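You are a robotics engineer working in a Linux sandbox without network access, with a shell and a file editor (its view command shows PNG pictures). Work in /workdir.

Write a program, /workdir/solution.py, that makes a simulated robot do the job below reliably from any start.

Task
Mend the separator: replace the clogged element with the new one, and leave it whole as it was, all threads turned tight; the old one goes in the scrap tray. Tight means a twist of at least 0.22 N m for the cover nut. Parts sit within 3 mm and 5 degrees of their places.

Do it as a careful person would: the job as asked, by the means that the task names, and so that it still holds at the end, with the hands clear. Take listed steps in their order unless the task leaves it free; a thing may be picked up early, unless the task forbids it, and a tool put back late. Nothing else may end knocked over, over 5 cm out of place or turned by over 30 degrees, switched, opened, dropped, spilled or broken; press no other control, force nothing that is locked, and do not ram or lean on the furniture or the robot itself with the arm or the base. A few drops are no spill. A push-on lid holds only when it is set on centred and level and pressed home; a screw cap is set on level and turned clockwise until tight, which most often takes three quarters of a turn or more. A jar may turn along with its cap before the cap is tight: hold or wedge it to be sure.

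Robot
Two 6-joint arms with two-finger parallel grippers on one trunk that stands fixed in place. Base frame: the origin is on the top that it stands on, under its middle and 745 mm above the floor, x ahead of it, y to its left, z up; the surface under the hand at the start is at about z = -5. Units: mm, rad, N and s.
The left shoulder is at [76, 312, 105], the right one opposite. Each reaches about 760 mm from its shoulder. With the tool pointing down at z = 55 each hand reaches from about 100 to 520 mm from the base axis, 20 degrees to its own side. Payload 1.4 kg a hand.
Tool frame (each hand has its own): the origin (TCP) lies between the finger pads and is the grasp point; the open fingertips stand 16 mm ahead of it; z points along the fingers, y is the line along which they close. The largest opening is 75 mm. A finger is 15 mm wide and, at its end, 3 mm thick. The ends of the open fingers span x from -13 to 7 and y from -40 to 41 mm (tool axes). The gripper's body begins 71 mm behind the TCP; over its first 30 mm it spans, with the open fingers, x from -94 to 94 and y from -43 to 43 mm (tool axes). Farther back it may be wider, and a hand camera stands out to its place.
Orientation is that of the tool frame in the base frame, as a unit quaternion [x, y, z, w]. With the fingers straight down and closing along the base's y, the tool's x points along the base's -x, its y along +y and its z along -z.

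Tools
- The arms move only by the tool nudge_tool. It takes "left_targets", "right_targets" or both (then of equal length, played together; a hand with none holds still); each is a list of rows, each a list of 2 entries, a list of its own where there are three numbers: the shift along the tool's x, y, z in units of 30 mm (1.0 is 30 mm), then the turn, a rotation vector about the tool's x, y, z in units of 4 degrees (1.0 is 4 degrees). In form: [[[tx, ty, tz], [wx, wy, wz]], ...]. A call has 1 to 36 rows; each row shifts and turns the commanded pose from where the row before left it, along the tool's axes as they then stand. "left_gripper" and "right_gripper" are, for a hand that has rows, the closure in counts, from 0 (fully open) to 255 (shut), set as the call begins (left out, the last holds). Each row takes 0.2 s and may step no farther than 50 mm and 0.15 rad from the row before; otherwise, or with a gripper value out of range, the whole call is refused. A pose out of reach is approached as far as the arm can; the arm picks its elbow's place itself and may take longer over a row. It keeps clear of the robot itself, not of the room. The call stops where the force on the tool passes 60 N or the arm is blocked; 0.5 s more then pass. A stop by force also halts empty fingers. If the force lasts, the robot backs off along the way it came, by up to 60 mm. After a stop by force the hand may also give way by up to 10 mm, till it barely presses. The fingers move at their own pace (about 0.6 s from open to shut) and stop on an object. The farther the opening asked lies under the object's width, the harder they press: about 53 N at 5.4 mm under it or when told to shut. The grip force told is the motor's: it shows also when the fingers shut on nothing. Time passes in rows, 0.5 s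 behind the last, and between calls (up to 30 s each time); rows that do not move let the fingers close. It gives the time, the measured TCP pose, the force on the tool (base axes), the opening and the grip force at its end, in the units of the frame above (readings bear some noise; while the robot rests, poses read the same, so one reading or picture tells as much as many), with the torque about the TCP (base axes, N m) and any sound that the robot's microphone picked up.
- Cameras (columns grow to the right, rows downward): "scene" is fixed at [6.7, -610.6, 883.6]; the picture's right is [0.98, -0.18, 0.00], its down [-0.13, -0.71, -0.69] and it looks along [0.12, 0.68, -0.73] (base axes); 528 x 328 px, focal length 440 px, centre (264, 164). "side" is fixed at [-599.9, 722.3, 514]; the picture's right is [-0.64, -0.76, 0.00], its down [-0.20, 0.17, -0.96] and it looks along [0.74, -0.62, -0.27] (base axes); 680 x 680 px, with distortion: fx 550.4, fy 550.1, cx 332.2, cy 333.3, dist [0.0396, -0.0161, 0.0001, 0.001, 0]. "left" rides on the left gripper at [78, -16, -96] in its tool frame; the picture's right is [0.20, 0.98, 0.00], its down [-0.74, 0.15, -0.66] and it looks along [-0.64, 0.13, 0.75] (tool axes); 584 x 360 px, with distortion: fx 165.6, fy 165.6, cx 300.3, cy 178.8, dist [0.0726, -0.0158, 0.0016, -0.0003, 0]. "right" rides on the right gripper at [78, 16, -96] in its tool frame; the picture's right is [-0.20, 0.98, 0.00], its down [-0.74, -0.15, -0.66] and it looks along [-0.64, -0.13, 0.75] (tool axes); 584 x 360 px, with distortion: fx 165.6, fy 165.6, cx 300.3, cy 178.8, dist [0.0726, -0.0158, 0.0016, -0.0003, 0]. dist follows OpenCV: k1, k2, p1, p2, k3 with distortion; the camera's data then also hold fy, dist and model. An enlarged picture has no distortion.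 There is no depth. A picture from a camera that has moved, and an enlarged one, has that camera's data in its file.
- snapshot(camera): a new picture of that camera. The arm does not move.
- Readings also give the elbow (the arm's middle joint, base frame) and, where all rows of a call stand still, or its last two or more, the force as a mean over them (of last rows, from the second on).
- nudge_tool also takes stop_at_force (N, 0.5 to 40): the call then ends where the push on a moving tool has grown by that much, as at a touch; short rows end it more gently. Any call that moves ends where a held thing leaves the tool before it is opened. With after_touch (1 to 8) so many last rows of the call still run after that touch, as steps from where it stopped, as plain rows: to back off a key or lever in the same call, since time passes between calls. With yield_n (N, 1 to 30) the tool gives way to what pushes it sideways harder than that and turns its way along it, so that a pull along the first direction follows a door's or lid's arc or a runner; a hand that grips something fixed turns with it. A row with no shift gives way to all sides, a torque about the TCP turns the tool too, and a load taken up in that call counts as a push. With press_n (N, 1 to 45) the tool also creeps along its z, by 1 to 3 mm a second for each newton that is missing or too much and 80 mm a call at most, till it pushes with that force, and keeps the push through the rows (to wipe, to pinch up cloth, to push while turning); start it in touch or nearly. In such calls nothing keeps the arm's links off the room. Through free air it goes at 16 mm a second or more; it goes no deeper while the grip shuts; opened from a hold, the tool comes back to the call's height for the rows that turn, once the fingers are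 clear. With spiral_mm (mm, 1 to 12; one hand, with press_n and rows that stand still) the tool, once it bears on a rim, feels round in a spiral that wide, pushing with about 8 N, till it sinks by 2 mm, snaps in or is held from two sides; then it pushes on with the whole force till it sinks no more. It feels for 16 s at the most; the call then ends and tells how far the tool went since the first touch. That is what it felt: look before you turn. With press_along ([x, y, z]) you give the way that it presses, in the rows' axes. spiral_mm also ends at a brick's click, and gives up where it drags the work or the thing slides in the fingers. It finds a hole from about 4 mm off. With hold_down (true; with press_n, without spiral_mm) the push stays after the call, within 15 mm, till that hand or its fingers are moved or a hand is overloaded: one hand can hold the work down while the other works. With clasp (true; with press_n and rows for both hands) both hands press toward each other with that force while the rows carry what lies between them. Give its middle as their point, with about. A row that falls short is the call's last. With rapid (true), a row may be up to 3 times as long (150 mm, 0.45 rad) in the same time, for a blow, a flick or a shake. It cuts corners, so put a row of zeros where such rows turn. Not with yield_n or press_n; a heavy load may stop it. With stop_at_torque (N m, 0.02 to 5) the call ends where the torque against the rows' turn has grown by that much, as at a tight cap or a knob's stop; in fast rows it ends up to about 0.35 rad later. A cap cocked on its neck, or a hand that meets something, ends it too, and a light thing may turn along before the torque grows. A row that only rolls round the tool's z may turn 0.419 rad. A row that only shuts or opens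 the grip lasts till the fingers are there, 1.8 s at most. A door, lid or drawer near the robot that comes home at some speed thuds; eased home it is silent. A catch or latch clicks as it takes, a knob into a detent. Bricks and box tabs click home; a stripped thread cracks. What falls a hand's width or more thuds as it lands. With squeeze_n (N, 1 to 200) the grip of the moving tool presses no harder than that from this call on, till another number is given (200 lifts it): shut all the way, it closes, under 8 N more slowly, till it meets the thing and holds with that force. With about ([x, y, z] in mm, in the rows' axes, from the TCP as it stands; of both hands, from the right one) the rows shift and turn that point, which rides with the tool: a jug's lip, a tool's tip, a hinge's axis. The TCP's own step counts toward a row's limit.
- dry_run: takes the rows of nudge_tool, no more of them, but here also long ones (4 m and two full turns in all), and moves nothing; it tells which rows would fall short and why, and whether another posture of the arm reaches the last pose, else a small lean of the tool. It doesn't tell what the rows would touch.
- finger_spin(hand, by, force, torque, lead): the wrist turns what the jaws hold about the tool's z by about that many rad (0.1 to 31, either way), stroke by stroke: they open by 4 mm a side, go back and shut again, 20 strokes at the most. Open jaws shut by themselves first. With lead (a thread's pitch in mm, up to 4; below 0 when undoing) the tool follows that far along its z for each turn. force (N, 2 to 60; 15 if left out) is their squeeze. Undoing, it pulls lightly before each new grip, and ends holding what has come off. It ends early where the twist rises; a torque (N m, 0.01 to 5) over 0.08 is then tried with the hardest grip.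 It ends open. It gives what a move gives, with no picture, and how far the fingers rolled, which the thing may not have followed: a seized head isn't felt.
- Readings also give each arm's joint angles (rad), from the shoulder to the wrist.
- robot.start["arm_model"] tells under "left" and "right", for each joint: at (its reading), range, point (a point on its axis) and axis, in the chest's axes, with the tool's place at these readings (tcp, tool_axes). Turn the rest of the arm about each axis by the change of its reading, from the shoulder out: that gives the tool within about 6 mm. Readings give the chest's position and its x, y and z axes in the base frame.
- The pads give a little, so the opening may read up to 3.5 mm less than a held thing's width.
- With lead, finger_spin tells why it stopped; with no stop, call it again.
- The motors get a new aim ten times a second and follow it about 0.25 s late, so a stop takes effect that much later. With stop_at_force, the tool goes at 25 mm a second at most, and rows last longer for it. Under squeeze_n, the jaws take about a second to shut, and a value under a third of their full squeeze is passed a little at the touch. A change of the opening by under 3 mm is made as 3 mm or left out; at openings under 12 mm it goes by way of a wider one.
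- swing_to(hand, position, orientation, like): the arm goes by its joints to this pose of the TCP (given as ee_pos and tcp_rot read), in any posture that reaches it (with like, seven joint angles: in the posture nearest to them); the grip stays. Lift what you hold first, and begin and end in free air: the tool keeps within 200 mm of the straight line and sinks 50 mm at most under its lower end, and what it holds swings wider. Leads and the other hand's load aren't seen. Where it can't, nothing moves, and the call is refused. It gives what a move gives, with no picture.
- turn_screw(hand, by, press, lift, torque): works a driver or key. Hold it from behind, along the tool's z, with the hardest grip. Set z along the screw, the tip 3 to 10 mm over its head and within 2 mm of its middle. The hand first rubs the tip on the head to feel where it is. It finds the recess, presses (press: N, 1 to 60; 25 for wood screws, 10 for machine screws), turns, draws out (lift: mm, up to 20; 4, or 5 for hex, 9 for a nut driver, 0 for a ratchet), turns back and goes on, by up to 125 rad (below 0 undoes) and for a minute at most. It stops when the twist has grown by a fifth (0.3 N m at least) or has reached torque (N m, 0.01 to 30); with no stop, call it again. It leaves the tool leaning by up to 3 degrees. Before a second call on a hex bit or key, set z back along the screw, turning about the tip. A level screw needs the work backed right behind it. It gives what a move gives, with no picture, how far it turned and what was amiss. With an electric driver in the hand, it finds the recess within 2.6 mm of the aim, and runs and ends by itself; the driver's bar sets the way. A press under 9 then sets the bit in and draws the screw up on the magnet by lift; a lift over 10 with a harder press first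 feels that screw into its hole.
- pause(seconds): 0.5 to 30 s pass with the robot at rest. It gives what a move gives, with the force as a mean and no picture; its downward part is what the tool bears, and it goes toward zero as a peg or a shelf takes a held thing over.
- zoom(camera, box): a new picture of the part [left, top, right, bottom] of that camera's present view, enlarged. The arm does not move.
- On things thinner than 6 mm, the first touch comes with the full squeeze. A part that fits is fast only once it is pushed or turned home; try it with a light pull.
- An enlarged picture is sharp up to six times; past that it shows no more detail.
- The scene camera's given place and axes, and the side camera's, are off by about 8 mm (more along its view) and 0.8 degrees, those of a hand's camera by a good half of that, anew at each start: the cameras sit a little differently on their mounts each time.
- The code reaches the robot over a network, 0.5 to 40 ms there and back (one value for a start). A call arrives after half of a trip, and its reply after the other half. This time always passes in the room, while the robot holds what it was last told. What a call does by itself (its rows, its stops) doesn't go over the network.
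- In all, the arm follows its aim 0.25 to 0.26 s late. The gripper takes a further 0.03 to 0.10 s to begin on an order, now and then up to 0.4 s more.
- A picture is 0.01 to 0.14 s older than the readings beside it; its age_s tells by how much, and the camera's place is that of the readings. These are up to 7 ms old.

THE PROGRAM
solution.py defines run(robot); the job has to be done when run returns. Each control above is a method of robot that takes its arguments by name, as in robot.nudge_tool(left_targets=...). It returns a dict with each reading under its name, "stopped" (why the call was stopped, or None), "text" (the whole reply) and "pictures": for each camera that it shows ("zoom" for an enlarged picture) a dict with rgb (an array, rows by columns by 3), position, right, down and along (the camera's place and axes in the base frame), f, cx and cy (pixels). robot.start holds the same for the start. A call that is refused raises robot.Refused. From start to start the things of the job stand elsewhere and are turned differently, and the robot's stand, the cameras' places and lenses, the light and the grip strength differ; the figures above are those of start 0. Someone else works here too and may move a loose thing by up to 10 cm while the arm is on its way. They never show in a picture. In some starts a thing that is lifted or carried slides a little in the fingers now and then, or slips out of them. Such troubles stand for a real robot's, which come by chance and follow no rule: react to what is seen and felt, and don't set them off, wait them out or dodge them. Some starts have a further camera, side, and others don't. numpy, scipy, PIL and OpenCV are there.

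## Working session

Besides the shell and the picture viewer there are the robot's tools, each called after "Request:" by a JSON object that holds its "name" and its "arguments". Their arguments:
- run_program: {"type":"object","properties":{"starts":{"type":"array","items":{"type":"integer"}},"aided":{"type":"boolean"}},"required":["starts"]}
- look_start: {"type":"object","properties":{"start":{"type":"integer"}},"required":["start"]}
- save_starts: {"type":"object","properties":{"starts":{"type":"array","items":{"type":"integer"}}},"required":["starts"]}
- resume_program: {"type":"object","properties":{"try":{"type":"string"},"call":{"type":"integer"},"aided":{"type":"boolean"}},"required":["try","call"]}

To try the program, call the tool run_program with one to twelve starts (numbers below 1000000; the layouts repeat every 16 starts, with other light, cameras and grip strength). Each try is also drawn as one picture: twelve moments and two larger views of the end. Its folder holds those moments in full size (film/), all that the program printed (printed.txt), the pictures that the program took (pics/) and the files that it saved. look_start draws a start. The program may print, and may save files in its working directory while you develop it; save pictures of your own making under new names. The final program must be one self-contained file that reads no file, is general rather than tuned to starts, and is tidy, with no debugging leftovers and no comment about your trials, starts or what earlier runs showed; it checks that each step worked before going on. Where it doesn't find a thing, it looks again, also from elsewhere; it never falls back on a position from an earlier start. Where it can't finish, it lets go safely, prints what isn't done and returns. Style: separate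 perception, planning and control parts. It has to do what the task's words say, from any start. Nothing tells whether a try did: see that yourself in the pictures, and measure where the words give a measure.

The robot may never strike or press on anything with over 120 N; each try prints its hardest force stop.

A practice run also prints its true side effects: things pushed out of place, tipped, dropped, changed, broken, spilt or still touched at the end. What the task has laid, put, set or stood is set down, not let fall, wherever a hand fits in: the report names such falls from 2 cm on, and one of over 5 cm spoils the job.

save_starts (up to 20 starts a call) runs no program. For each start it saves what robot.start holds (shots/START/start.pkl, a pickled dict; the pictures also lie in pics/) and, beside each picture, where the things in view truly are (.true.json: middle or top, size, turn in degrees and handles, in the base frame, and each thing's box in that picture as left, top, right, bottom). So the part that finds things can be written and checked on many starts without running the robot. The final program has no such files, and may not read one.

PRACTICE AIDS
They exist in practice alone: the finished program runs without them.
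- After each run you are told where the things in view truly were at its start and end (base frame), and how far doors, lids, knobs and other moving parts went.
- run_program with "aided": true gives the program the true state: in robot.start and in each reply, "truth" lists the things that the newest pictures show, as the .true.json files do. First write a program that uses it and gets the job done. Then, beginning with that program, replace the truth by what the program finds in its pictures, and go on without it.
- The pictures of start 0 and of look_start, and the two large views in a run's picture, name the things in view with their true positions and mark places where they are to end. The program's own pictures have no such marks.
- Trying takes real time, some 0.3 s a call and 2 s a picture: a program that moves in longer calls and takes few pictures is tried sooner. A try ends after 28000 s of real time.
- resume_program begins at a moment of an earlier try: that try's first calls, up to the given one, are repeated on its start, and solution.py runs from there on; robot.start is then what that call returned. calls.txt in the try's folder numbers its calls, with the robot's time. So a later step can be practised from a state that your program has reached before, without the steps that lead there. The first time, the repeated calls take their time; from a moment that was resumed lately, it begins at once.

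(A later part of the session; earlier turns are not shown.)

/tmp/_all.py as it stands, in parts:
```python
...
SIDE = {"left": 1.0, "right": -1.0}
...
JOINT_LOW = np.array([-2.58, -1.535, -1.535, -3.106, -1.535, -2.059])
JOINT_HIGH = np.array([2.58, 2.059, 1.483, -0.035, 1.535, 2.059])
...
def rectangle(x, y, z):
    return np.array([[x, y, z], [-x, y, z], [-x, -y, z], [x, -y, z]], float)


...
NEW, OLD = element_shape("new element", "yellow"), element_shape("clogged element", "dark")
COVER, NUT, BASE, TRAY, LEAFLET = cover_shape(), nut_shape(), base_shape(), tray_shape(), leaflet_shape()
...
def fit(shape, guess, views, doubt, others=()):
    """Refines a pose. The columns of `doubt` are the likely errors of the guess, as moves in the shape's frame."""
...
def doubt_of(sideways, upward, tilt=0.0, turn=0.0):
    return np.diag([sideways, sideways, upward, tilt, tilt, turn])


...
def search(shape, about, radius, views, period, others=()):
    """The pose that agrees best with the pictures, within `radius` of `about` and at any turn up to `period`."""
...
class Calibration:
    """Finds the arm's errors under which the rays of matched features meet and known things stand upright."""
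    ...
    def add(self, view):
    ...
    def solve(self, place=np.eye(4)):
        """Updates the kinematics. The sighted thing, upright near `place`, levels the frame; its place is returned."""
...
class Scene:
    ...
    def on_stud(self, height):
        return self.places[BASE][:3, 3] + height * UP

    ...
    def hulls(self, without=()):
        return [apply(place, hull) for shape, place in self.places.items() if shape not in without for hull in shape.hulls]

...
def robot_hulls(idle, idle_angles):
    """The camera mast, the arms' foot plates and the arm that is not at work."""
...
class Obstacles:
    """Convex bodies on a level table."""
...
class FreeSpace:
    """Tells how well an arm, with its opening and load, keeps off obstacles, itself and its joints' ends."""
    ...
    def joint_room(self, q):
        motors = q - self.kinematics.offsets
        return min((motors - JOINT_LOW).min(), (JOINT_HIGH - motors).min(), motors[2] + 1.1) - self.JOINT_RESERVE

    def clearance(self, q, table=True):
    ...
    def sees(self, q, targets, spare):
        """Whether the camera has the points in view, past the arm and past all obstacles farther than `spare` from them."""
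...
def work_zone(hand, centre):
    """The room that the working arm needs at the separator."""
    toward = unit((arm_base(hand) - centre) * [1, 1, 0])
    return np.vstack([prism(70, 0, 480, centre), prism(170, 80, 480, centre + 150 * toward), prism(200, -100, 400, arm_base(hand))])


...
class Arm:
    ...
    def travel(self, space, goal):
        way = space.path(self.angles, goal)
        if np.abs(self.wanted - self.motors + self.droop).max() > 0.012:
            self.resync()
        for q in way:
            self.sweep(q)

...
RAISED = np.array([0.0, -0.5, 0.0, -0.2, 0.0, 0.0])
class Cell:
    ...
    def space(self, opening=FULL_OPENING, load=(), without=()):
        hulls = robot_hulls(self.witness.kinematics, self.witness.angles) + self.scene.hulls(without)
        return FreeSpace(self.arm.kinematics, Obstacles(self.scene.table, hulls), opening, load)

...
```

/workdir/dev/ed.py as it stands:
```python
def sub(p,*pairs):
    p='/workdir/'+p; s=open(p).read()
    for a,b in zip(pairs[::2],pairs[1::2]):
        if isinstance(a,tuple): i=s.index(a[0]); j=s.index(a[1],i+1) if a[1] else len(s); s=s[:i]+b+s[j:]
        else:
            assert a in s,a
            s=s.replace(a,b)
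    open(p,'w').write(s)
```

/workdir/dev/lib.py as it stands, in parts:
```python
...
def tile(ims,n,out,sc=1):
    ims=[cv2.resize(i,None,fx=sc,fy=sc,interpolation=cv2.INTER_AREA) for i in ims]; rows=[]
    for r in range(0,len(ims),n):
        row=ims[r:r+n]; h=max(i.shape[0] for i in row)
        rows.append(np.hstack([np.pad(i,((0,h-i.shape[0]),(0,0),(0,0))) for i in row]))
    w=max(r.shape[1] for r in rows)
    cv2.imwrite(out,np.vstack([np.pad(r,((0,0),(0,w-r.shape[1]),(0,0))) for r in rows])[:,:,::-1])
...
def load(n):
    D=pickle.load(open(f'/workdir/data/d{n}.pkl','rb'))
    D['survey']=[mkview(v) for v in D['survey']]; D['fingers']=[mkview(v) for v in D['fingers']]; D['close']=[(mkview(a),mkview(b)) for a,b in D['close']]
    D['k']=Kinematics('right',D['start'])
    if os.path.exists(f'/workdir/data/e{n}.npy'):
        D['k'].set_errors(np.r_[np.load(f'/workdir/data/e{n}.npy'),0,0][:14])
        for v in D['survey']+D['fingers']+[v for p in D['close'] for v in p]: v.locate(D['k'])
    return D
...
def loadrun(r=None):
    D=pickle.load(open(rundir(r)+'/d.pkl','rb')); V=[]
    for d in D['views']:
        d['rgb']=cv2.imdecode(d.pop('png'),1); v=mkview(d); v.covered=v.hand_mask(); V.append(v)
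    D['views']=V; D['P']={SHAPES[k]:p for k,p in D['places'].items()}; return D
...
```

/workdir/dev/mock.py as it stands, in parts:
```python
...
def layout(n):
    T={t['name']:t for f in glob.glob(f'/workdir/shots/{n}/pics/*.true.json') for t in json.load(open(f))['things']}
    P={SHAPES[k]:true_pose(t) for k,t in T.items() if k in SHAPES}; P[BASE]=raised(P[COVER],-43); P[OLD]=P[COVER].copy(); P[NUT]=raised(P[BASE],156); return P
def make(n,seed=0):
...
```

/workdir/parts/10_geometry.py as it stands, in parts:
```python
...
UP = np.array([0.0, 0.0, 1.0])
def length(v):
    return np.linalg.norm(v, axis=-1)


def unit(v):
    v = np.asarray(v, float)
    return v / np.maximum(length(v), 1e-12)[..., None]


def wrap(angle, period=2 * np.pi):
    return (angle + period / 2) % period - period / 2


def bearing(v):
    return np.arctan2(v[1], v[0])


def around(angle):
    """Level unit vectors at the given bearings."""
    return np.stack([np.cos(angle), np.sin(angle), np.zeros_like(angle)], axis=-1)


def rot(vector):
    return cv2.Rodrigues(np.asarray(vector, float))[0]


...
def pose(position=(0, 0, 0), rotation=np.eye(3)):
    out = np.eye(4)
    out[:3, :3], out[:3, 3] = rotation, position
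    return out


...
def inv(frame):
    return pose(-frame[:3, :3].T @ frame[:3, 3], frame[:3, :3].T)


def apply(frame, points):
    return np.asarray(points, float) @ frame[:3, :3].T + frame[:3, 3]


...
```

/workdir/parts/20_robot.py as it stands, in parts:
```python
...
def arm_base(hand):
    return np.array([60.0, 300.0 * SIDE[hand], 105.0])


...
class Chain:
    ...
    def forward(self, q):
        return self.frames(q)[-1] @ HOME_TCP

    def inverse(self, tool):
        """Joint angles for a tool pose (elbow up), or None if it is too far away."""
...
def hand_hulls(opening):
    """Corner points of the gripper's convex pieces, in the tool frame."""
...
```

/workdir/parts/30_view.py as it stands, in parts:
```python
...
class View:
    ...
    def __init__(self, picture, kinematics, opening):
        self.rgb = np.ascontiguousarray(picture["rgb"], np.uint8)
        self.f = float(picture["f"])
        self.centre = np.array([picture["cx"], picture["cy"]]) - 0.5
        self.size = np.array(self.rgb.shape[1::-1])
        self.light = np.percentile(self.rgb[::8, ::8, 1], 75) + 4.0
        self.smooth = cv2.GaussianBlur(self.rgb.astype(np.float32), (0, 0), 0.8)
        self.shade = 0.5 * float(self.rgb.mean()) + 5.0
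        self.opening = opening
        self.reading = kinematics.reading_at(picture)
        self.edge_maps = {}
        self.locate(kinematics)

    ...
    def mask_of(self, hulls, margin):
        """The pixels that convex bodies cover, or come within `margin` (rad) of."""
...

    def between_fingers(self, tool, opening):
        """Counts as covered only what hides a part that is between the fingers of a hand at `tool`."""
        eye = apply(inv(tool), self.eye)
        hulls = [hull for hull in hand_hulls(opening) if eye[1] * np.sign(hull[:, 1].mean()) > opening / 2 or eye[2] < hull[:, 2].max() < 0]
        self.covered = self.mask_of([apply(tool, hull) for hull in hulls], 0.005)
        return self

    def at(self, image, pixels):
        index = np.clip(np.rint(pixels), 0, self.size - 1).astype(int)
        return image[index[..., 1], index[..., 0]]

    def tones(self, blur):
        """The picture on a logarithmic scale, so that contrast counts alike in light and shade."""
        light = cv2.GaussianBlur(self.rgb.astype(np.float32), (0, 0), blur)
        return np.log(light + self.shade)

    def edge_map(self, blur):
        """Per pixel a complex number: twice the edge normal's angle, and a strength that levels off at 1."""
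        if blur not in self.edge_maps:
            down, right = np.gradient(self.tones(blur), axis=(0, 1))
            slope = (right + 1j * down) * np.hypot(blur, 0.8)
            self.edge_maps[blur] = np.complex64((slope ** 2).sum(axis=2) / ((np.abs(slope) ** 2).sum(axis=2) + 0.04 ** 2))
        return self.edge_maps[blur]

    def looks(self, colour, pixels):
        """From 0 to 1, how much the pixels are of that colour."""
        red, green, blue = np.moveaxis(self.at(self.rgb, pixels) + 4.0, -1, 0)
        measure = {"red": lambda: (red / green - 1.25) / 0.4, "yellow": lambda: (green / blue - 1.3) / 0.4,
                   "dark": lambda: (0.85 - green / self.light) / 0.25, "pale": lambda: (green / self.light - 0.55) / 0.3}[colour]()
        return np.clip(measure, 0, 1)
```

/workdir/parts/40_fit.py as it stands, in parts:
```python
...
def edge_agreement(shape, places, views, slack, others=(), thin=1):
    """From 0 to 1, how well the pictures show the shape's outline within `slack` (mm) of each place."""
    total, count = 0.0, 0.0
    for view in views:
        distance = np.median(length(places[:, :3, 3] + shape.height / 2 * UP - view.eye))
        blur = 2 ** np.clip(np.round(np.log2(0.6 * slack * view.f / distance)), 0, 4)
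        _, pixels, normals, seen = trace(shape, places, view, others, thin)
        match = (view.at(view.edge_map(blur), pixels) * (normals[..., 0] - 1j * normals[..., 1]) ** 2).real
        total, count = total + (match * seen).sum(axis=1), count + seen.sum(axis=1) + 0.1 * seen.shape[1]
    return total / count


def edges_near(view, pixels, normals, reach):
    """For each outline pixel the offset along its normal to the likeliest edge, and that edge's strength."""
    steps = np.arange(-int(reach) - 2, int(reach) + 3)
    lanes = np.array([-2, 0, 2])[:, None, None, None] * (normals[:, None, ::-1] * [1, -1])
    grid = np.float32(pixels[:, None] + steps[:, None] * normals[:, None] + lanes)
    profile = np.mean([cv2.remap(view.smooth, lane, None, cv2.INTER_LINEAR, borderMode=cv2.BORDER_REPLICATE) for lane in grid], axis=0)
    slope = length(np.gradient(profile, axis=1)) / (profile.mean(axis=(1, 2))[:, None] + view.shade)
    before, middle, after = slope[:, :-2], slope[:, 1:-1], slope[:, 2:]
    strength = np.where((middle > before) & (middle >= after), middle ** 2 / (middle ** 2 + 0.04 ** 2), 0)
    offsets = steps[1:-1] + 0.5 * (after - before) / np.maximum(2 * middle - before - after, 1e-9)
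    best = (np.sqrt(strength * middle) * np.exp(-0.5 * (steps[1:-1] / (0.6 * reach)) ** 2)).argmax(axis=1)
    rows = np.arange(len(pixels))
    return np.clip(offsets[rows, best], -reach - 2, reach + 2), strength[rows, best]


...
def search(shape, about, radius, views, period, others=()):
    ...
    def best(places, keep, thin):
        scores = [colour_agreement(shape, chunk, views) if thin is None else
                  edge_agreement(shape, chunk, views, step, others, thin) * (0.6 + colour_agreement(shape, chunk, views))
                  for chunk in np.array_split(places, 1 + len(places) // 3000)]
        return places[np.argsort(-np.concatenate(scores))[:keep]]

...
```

```bash
cd /workdir && cat dev/lib.py; ls runs | tail -20; ls data shots | head -60
```

```text
import os; os.environ["OMP_NUM_THREADS"]=os.environ["OPENBLAS_NUM_THREADS"]="1"
import glob,pickle,sys,time,json,os
_src=''.join(open(f).read() for f in sorted(glob.glob('/workdir/parts/*.py')))
open('/tmp/_all.py','w').write(_src)
exec(compile(_src,'/tmp/_all.py','exec'))
np.set_printoptions(precision=2,suppress=True,linewidth=170)
def tile(ims,n,out,sc=1):
    ims=[cv2.resize(i,None,fx=sc,fy=sc,interpolation=cv2.INTER_AREA) for i in ims]; rows=[]
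    for r in range(0,len(ims),n):
        row=ims[r:r+n]; h=max(i.shape[0] for i in row)
        rows.append(np.hstack([np.pad(i,((0,h-i.shape[0]),(0,0),(0,0))) for i in row]))
    w=max(r.shape[1] for r in rows)
    cv2.imwrite(out,np.vstack([np.pad(r,((0,0),(0,w-r.shape[1]),(0,0))) for r in rows])[:,:,::-1])
def pe(e): return np.r_[np.degrees(e[:6]),e[6:9],np.degrees(e[9:])]
def mkview(d):
    v=View.__new__(View); v.__dict__.update(d); v.edge_maps={}; v.light=np.percentile(v.rgb[::8,::8,1],75)+4.0; v.smooth=cv2.GaussianBlur(v.rgb.astype(np.float32),(0,0),.8); v.shade=.5*float(v.rgb.mean())+5; return v
def load(n):
    D=pickle.load(open(f'/workdir/data/d{n}.pkl','rb'))
    D['survey']=[mkview(v) for v in D['survey']]; D['fingers']=[mkview(v) for v in D['fingers']]; D['close']=[(mkview(a),mkview(b)) for a,b in D['close']]
    D['k']=Kinematics('right',D['start'])
    if os.path.exists(f'/workdir/data/e{n}.npy'):
        D['k'].set_errors(np.r_[np.load(f'/workdir/data/e{n}.npy'),0,0][:14])
        for v in D['survey']+D['fingers']+[v for p in D['close'] for v in p]: v.locate(D['k'])
    return D
SETS=[0,2,9,12,13,14,15]

def draw(v,items,im=None,sc=1,**kw):
    im=cv2.resize(v.rgb,None,fx=sc,fy=sc,interpolation=cv2.INTER_CUBIC) if im is None else im
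    for sh,P in items:
        _,px,n,seen=trace(sh,P[None],v,**kw)
        for p in px[seen]: cv2.circle(im,tuple(np.int32(((p+.5)*sc-.5)*16)),14,(0,255,255),-1,cv2.LINE_AA,4)
    return im
def true_pose(t): return pose([*t['centre'][:2],t['foot_top_z'][0]],rot(np.radians(t['yaw'])*UP))
SHAPES={s.name:s for s in (NEW,OLD,COVER,NUT,BASE,TRAY,LEAFLET)}
def p6(T): s=six_of(T); return np.r_[s[:3],np.degrees(s[3:])].round(1)
def rundir(r=None):
    return sorted(glob.glob(f'/workdir/runs/{r or ""}*'),key=os.path.getmtime)[-1]
def loadrun(r=None):
    D=pickle.load(open(rundir(r)+'/d.pkl','rb')); V=[]
    for d in D['views']:
        d['rgb']=cv2.imdecode(d.pop('png'),1); v=mkview(d); v.covered=v.hand_mask(); V.append(v)
    D['views']=V; D['P']={SHAPES[k]:p for k,p in D['places'].items()}; return D
def upright(v,im=None):
    im=v.rgb if im is None else im; u=v.project(v.eye+v.camera[:3,:3]@v.rays([v.size/2])[0]*100+UP)[0]-v.size/2
    return np.ascontiguousarray(np.rot90(im,int(np.round(np.arctan2(u[0],-u[1])/(np.pi/2)))%4))
def showlog(D,t0,t1):
    B=D['P'][BASE]
    for l in D['log']:
        r=l['r']
        if l['hand']=='right' and t0<=r['clock']<=t1:
            T=l['target']; w=[n for n in l['who'] if n not in('send','follow')]
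            print(r['clock'],'/'.join(w[:2]),(T-B)[:3,3].round(1),'miss',(l['tool']-T)[:3,3].round(1),'dr',np.degrees(l['droop']).round(1),r['right_ft_torque'][2],r['right_gripper_width'],(r['stopped'] or '')[:60])
def shape_of(f): return SHAPES[f['shape']] if isinstance(f['shape'],str) else Shape(**f['shape'])
def fitviews(D,i):
    f=D['fits'][i]; out=[]
    for n,(j,cam) in enumerate(zip(f['views'],f['cams'])):
        v=D['views'][j]; v.shift(cam@inv(v.camera)); out.append(v)
        if n<3: v.covered=np.unpackbits(f['covered'][n])[:v.covered.size].reshape(v.covered.shape)>0
    return out
def showfits(D,ids,sc=1,n=4,out='/workdir/v/a.png',guess=False):
    ims=[]
    for i in ids:
        f=D['fits'][i]
        for v in fitviews(D,i)[:3]:
            im=upright(v,draw(v,[(shape_of(f),f['guess' if guess else 'place'])],sc=sc,others=[(SHAPES[a],p) for a,p in f['others']])); cv2.putText(im,str(i),(3,15),0,.5,(255,255,0)); ims.append(im)
    tile(ims,n,out)
008_start15
008_start2
008_start9
009_start9
010_start9
011_start9
012_start9
013_start9
014_start9
015_start9
016_start9
017_start0
017_start9
018_start0
018_start11
018_start12
018_start14
018_start15
018_start2
019_start12
data:
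c12
c4
d0.pkl
d12.pkl
d13.pkl
d14.pkl
d15.pkl
d2.pkl
d9.pkl
e0.npy
e12.npy
e13.npy
e14.npy
e15.npy
e2.npy
e9.npy
f0.npy
f12.npy
f13.npy
f14.npy
f15.npy
f2.npy
f9.npy
g0.pkl
g12.pkl
g13.pkl
g14.pkl
g15.pkl
g2.pkl
g9.pkl
p0.pkl
p12.pkl
p13.pkl
p14.pkl
p15.pkl
p2.pkl
p9.pkl

shots:
0
1
10
1003
11
12
13
14
15
16
17
2
3
32
4
5
5018
6
7
77777
```

View /workdir/start0/pics/000_scene.png

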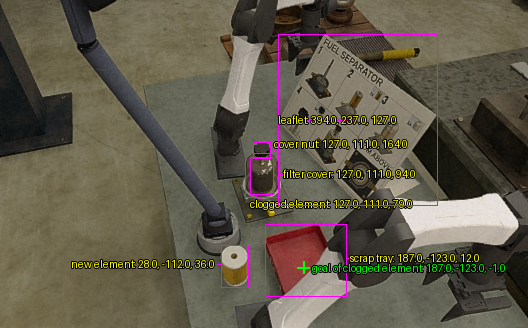

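```bash
cd /workdir/dev && cat > t27.py <<'E'
from mock import *
import matplotlib
E
python -c "import matplotlib; print(matplotlib.__version__)"; cat > t27.py <<'E'
from mock import *
ims=[]
for n in range(16):
    P=layout(n); im=np.full((330,400,3),255,np.uint8)
    px=lambda p:np.int32(np.c_[200-np.atleast_2d(p)[:,1]/3.5,260-np.atleast_2d(p)[:,0]/3.5])
    for s,p in P.items():
        for h in s.hulls: cv2.polylines(im,[cv2.convexHull(px(apply(p,h)))],True,{TRAY:(255,0,0),NEW:(200,170,0)}.get(s,(0,0,0)),1)
    for h in SIDE: cv2.circle(im,tuple(px(arm_base(h))[0]),15,(0,0,255),1)
    cv2.circle(im,tuple(px(np.zeros(3))[0]),15,(0,150,0),1); cv2.putText(im,str(n),(5,20),0,.6,(0,0,0)); cv2.rectangle(im,(0,0),(399,329),(0,0,0))
    ims.append(im); print(n,[ (s.name[:3],int(length((P[s][:3,3]-arm_base('right'))[:2])),int(length((P[s][:3,3]-arm_base('left'))[:2]))) for s in (BASE,NEW,TRAY)])
tile(ims,4,'/workdir/v/a.png')
E
python t27.py
```

```text
0 [('sep', 416, 200), ('new', 190, 413), ('scr', 217, 441)]
1 [('sep', 383, 265), ('new', 195, 406), ('scr', 196, 499)]
2 [('sep', 204, 526), ('new', 159, 709), ('scr', 365, 744)]
3 [('sep', 439, 223), ('new', 164, 436), ('scr', 228, 445)]
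4 [('sep', 416, 235), ('new', 220, 380), ('scr', 205, 462)]
5 [('sep', 372, 273), ('new', 149, 451), ('scr', 199, 511)]
6 [('sep', 350, 271), ('new', 160, 440), ('scr', 192, 513)]
7 [('sep', 408, 255), ('new', 168, 432), ('scr', 205, 478)]
8 [('sep', 284, 360), ('new', 152, 448), ('scr', 197, 602)]
9 [('sep', 360, 286), ('new', 183, 417), ('scr', 216, 526)]
10 [('sep', 439, 189), ('new', 166, 434), ('scr', 247, 430)]
11 [('sep', 197, 486), ('new', 188, 682), ('scr', 322, 707)]
12 [('sep', 399, 262), ('new', 197, 416), ('scr', 189, 484)]
13 [('sep', 293, 342), ('new', 207, 396), ('scr', 176, 583)]
14 [('sep', 500, 173), ('new', 242, 361), ('scr', 296, 392)]
15 [('sep', 262, 385), ('new', 165, 435), ('scr', 154, 625)]Traceback (most recent call last):
  File "<string>", line 1, in <module>
    import matplotlib; print(matplotlib.__version__)
    ^^^^^^^^^^^^^^^^^
ModuleNotFoundError: No module named 'matplotlib'
```

View /workdir/v/a.png

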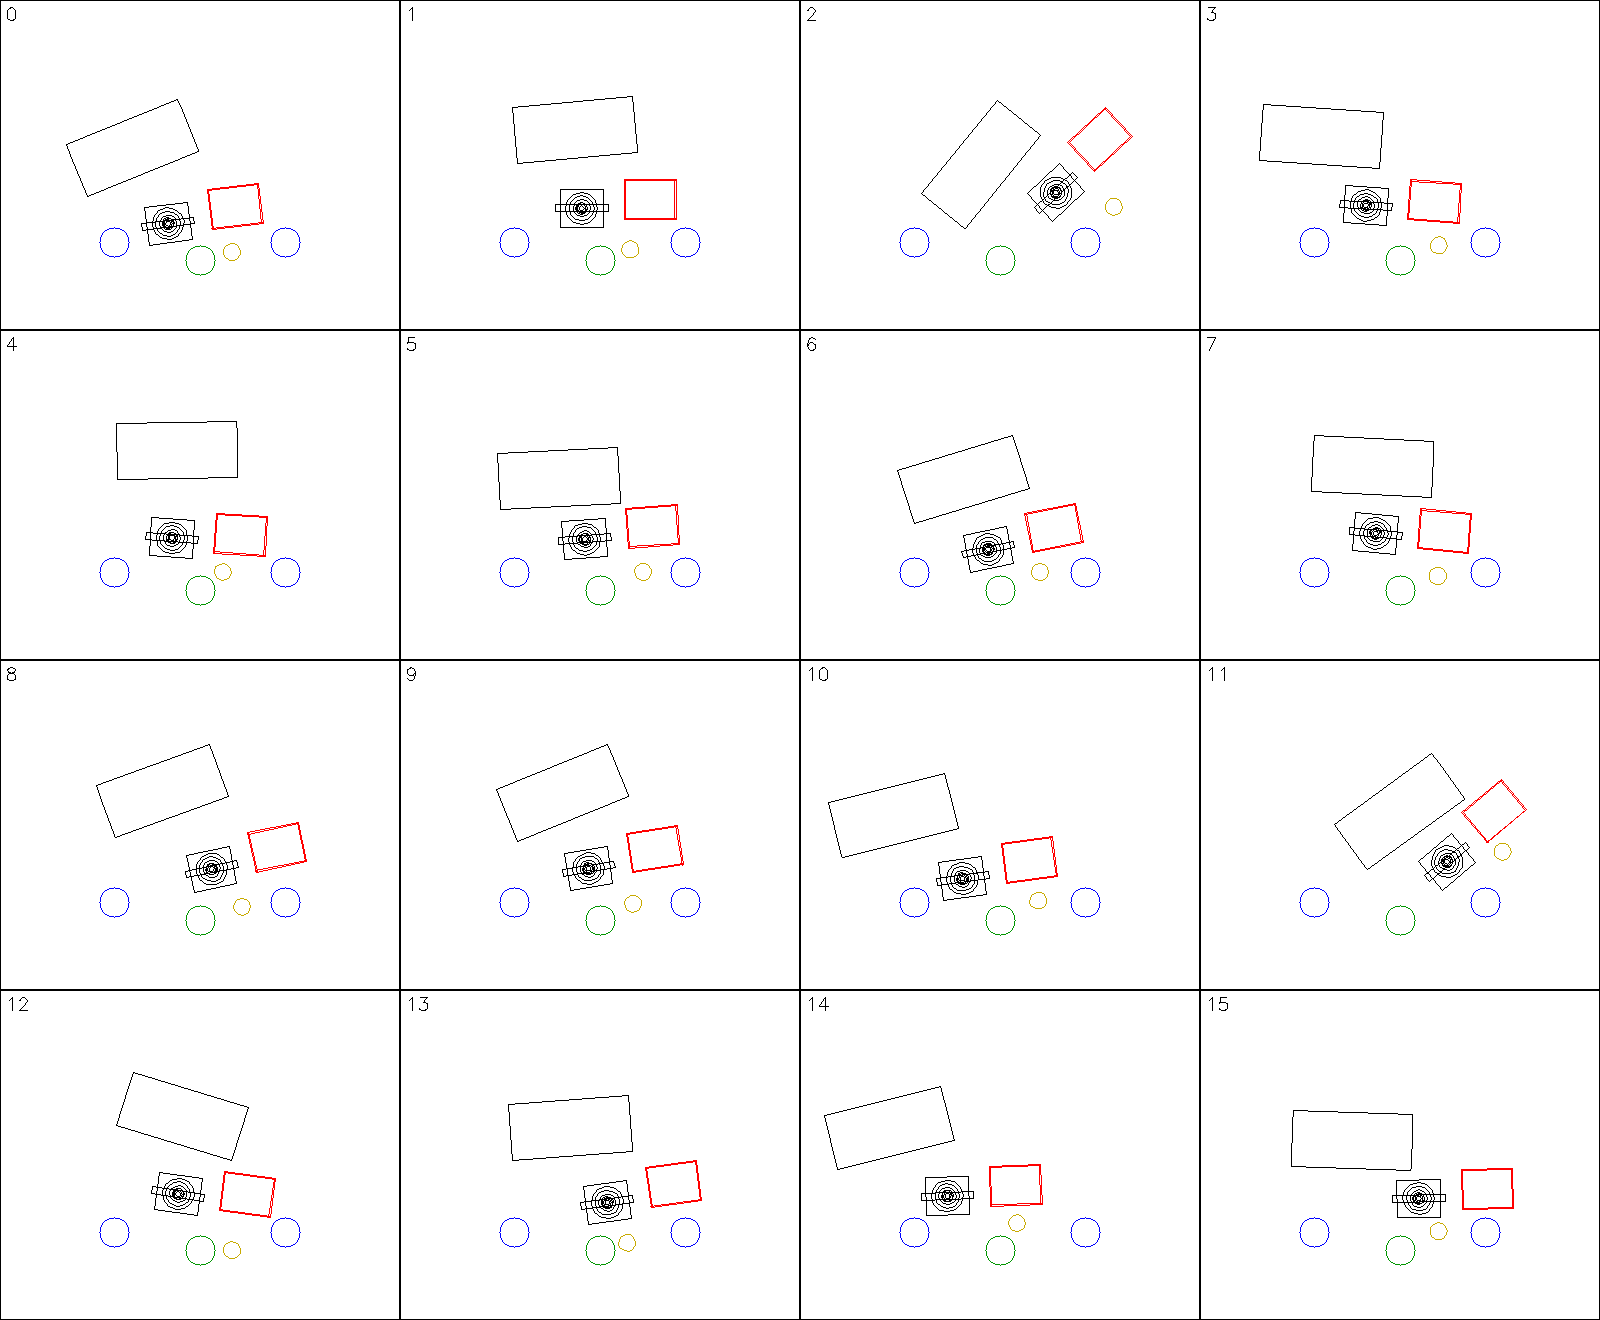

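```bash
cd /workdir/dev && cat > t28.py <<'E'
from mock import *
import collections
for n in (0,1,14,12,9):
    R,c=make(n); scene,witness=c.scene,c.witness
    c.arm.travel(c.space(), np.r_[0.3, RAISED[1:]])
    centre=scene.on_stud(0)
    h0=robot_hulls(c.arm.kinematics,c.arm.angles)+scene.hulls()
    sp0=FreeSpace(witness.kinematics,Obstacles(scene.table,h0),75); sp=FreeSpace(witness.kinematics,Obstacles(scene.table,h0+[work_zone('right',centre)]),75)
    targets=centre+np.outer([20,90,160,230],UP); random=np.random.default_rng(0); C=collections.Counter(); k=witness.kinematics; G=[]
    for _ in range(30000):
        elevation = random.uniform(.1,.9)
        sight = np.cos(elevation) * around(random.uniform(-np.pi, np.pi)) - np.sin(elevation) * UP
        d=random.uniform(200,500); eye = targets.mean(axis=0) - d * sight
        past_fingers = unit([random.uniform(-1.1, 1.1), random.uniform(-0.65, 0.3), 1.0])
        axes = rot(random.uniform(-np.pi, np.pi) * sight) @ rot(np.pi * unit(past_fingers + sight))
        q = k.true.inverse(pose(eye, axes) @ inv(k.mount))
        if q is None: C['ik']+=1; continue
        if sp.joint_room(q)<.07: C['joint']+=1; continue
        if sp0.clearance(q)<25: C['cl0']+=1; continue
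        if sp.clearance(q)<25: C['cl']+=1; continue
        if not sp0.sees(q,targets,100): C['see0']+=1; continue
        if not sp.sees(q,targets,150): C['see']+=1
        C['ok']+=1; G.append((int(np.degrees(wrap(bearing(-sight)-bearing(centre-arm_base('right'))))),int(d),int(np.degrees(elevation)),int(sp.clearance(q))))
    print(n,C,sorted(G)[:6],sorted(G)[-4:])
E
python t28.py
```

```text
0 Counter({'joint': 18369, 'ik': 11040, 'cl0': 357, 'cl': 212, 'see0': 22}) [] []
1 Counter({'joint': 14927, 'ik': 13844, 'cl0': 630, 'cl': 488, 'see0': 102, 'ok': 9, 'see': 1}) [(-19, 410, 49, 31), (-15, 337, 50, 62), (-4, 308, 49, 58), (5, 314, 45, 79), (9, 373, 26, 101), (14, 311, 16, 86)] [(14, 311, 16, 86), (15, 362, 7, 63), (31, 320, 23, 44), (70, 339, 18, 35)]
14 Counter({'joint': 19762, 'ik': 9784, 'cl0': 222, 'cl': 197, 'see0': 32, 'ok': 3}) [(12, 362, 7, 33), (24, 246, 11, 35), (27, 320, 23, 41)] [(12, 362, 7, 33), (24, 246, 11, 35), (27, 320, 23, 41)]
12 Counter({'joint': 15004, 'ik': 13844, 'cl0': 532, 'cl': 492, 'see0': 116, 'ok': 12, 'see': 1}) [(-30, 373, 47, 67), (-18, 410, 49, 96), (-17, 306, 42, 53), (-14, 337, 50, 101), (-2, 308, 49, 71), (11, 373, 26, 102)] [(29, 246, 11, 26), (32, 320, 23, 60), (33, 246, 23, 25), (71, 339, 18, 32)]
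9 Counter({'ik': 14812, 'joint': 13803, 'cl0': 720, 'cl': 569, 'see0': 85, 'ok': 11}) [(-19, 452, 51, 33), (6, 314, 45, 31), (10, 373, 26, 61), (15, 311, 16, 55), (18, 269, 16, 38), (21, 377, 11, 43)] [(31, 268, 44, 36), (32, 320, 23, 31), (54, 340, 19, 49), (71, 339, 18, 33)]
```

```bash
cd /workdir/dev && cat > t28.py <<'E'
from mock import *
import collections
for n in (0,1,14,10,9,2):
    R,c=make(n); scene,witness=c.scene,c.witness
    c.arm.travel(c.space(), np.r_[0.3, RAISED[1:]])
    centre=scene.on_stud(0)
    h0=robot_hulls(c.arm.kinematics,c.arm.angles)+scene.hulls()
    sp0=FreeSpace(witness.kinematics,Obstacles(scene.table,h0),75); sp=FreeSpace(witness.kinematics,Obstacles(scene.table,h0+[work_zone('right',centre)]),75)
    targets=centre+np.outer([20,90,160,230],UP); random=np.random.default_rng(0); C=collections.Counter(); k=witness.kinematics; G=[]; t=time.time()
    for q in random.uniform(JOINT_LOW+.1,JOINT_HIGH-.1,size=(30000,6)):
        q[0]=bearing(centre-arm_base('left'))+q[0]*.7
        cam=k.true.forward(q)@k.mount; eye=cam[:3,3]; sight=unit(targets.mean(0)-eye); d=length(targets.mean(0)-eye); elevation=np.arcsin(-sight[2])
        if not(200<d<500 and .1<elevation<1.1): C['d']+=1; continue
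        local=apply(inv(cam),targets)
        if (np.abs(local[:, :2]) > local[:, 2:] * [1.4, 0.92]).any(): C['fov']+=1; continue
        if sp.joint_room(q)<.07: C['joint']+=1; continue
        if sp0.clearance(q)<25: C['cl0']+=1; continue
        if sp.clearance(q)<25: C['cl']+=1; continue
        if not sp0.sees(q,targets,100): C['see0']+=1; continue
        if not sp.sees(q,targets,150): C['see']+=1
        C['ok']+=1; G.append((int(np.degrees(wrap(bearing(-sight)-bearing(centre-arm_base('right'))))),int(d),int(np.degrees(elevation)),int(sp.clearance(q))))
    print(n,C,sorted(G)[:5],sorted(G)[-5:],time.time()-t)
E
python t28.py
```

```text
0 Counter({'d': 23883, 'fov': 5980, 'cl0': 89, 'cl': 28, 'joint': 19, 'see0': 1}) [] [] 2.8150558471679688
1 Counter({'d': 23629, 'fov': 6060, 'cl0': 168, 'cl': 96, 'joint': 24, 'see0': 23}) [] [] 2.9275553226470947
14 Counter({'d': 23976, 'fov': 5924, 'cl0': 71, 'cl': 27, 'see0': 2}) [] [] 2.798626661300659
10 Counter({'d': 23924, 'fov': 5960, 'cl0': 81, 'cl': 21, 'joint': 14}) [] [] 2.8272600173950195
9 Counter({'d': 23618, 'fov': 6026, 'cl0': 193, 'cl': 113, 'see0': 26, 'joint': 22, 'ok': 2}) [(13, 405, 11, 35), (74, 391, 36, 55)] [(13, 405, 11, 35), (74, 391, 36, 55)] 2.9529078006744385
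2 Counter({'d': 26147, 'fov': 3346, 'cl0': 327, 'see0': 66, 'cl': 62, 'ok': 35, 'joint': 17, 'see': 12}) [(48, 452, 28, 50), (52, 451, 30, 58), (64, 371, 46, 43), (65, 400, 43, 58), (70, 355, 36, 56)] [(103, 455, 23, 60), (107, 383, 31, 28), (108, 323, 40, 32), (108, 382, 33, 29), (112, 435, 43, 41)] 3.147698163986206
```

```bash
cd /workdir && grep -H rss runs/018*/note.txt; grep STATE runs/017_start9/note.txt; cat runs/018_start15/printed.txt | tail -5; ls runs/018_start15; cd dev; cat > t29.py <<'E'
import resource
rs=lambda:resource.getrusage(0).ru_maxrss//1024
from lib import *
print(rs()); D=load(9); print(rs()); V=D['survey']; k=D['k']; t=time.process_time()
c=Calibration(k)
for v in V: c.add(v)
print('sift',rs(),time.process_time()-t); c.solve(); print('solve',rs(),time.process_time()-t)
for shape in (BASE,NEW,TRAY,LEAFLET):
    place = search(shape, pose([300, -50, -5]), 480, V, shape.symmetry); print(shape.name,rs(),time.process_time()-t)
    s=fit(shape, place, V, doubt_of(3, 5, 0, 0.03)); print(s.score,rs(),time.process_time()-t)
print(V[0].rgb.shape,[list(v.edge_maps) for v in V])
E
python t29.py
```

```text
runs/018_start0/note.txt:rss 467 cpu 56.619933318
runs/018_start11/note.txt:rss 452 cpu 55.229339402
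runs/018_start12/note.txt:rss 464 cpu 69.934158494
runs/018_start14/note.txt:rss 462 cpu 54.07572707
runs/018_start15/note.txt:rss 472 cpu 56.253593958
runs/018_start2/note.txt:rss 483 cpu 56.959248546
STATE remove_nut call 61 175.4
STATE remove_cover call 225 443.4
STATE remove_old call 274 488.4
STATE fit_new call 325 533.5
STATE fit_cover call 405 594.6
STATE fit_nut call 475 651.5
STATE tighten call 517 692.9
trouble no way to handle the clogged element there
calls.txt
d.pkl
end.state
film
film.png
note.txt
pics
printed.txt
remove_nut.state
solution.py
78
229
sift 290 3.306914157
solve 290 4.03722274
separator 337 13.527479281
0.3040855633757122 412 16.249618742
new element 412 20.853076024
0.626372973404794 412 22.140719807
scrap tray 412 24.785817510999998
0.7193091664072602 412 25.40848256
leaflet 412 28.016960411
0.6835963803635505 412 28.658778049
(359, 584, 3) [[np.float64(2.0), np.float64(1.0), np.float64(4.0)], [np.float64(2.0), np.float64(1.0), np.float64(4.0), np.float64(8.0)], [np.float64(2.0), np.float64(1.0), np.float64(4.0)], [np.float64(2.0), np.float64(1.0), np.float64(4.0)], [np.float64(2.0), np.float64(1.0), np.float64(4.0), np.float64(8.0)], [np.float64(2.0), np.float64(1.0), np.float64(4.0)], [np.float64(2.0), np.float64(1.0), np.float64(4.0), np.float64(8.0)], [np.float64(2.0), np.float64(1.0), np.float64(4.0)], [np.float64(1.0), np.float64(2.0), np.float64(4.0), np.float64(8.0)], [np.float64(2.0), np.float64(1.0), np.float64(4.0), np.float64(8.0)], [np.float64(2.0), np.float64(1.0), np.float64(4.0), np.float64(8.0)], [np.float64(2.0), np.float64(1.0), np.float64(4.0), np.float64(8.0)], [np.float64(2.0), np.float64(1.0), np.float64(4.0), np.float64(8.0)], [np.float64(2.0), np.float64(1.0), np.float64(4.0)]]
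```

```bash
cd /workdir && cp -r parts /tmp/parts_ctx3 && cd dev && cat > /tmp/e.py <<'E'
from ed import sub
sub('parts/30_view.py',
"self.smooth = cv2.GaussianBlur(self.rgb.astype(np.float32), (0, 0), 0.8)","self.smooth = cv2.GaussianBlur(256 * self.rgb.astype(np.uint16), (0, 0), 0.8)",
("    def between_fingers","    def at("),'''    def between_fingers(self):
        """Counts as covered only what can hide a part that is between the fingers."""
        self.covered = self.mask_of([apply(self.tool, hull) for hull in hand_hulls(self.opening) if hull[:, 2].max() < 0], 0.005)
        return self

    @staticmethod
''',
'''    def at(self, image, pixels):
        index = np.clip(np.rint(pixels), 0, self.size - 1).astype(int)''','''    def at(image, pixels):
        index = np.clip(np.rint(pixels), 0, np.array(image.shape[1::-1]) - 1).astype(int)''',
("    def edge_map","    def looks"),'''    def edges_at(self, pixels, blur):
        """Per pixel a complex number: twice the edge normal's angle, and a strength that levels off at 1."""
        stride = max(1, int(blur) // 2)
        if blur not in self.edge_maps:
            down, right = np.gradient(self.tones(blur)[::stride, ::stride], stride, axis=(0, 1))
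            slope = (right + 1j * down) * np.float32(np.hypot(blur, 0.8))
            edges = (slope ** 2).sum(axis=2) / ((np.abs(slope) ** 2).sum(axis=2) + 0.04 ** 2)
            self.edge_maps[blur] = np.int8(127 * np.dstack([edges.real, edges.imag]))
        edges = self.at(self.edge_maps[blur], pixels / stride)
        return (edges[..., 0] + 1j * edges[..., 1]) / 127

''')
sub('parts/40_fit.py',"view.at(view.edge_map(blur), pixels)","view.edges_at(pixels, blur)",
"    profile = np.mean([cv2.remap(view.smooth, lane, None, cv2.INTER_LINEAR, borderMode=cv2.BORDER_REPLICATE) for lane in grid], axis=0)",
"    lanes = [cv2.remap(view.smooth, lane, None, cv2.INTER_LINEAR, borderMode=cv2.BORDER_REPLICATE) for lane in grid]\n    profile = np.mean(lanes, axis=0) / 256",
"len(places) // 3000","len(places) // 1000")
E
python /tmp/e.py 2>&1 || (cp /tmp/e.py ./_e.py && python _e.py); sed -i 's/v.smooth=cv2.GaussianBlur(v.rgb.astype(np.float32),(0,0),.8)/v.smooth=cv2.GaussianBlur(256*v.rgb.astype(np.uint16),(0,0),.8)/' lib.py; python t29.py | head -12; python - <<'E'
from lib import *
D=loadrun('017_start9'); v=[v for v in D['views'] if v.hand=='right'][40]
eye=apply(inv(v.tool),v.eye); print(eye,[ (h[:,2].max()) for h in hand_hulls(50)])
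E
```

```text
Traceback (most recent call last):
  File "/tmp/e.py", line 1, in <module>
    from ed import sub
ModuleNotFoundError: No module named 'ed'
78
176
sift 235 3.328204999
solve 235 4.070800296000001
separator 248 14.011442965
0.303165522535465 307 16.911223773
new element 307 21.527157946
0.6231723009783883 307 22.914349668
scrap tray 307 25.623211963
0.7156853998418364 307 26.272655233000002
leaflet 307 28.940326476
0.6797196101109363 307 29.626881098000002
[  83.79   17.68 -105.94] [np.float64(-52.0), np.float64(-82.0), np.float64(16.0), np.float64(-40.0), np.float64(16.0), np.float64(-40.0)]
```

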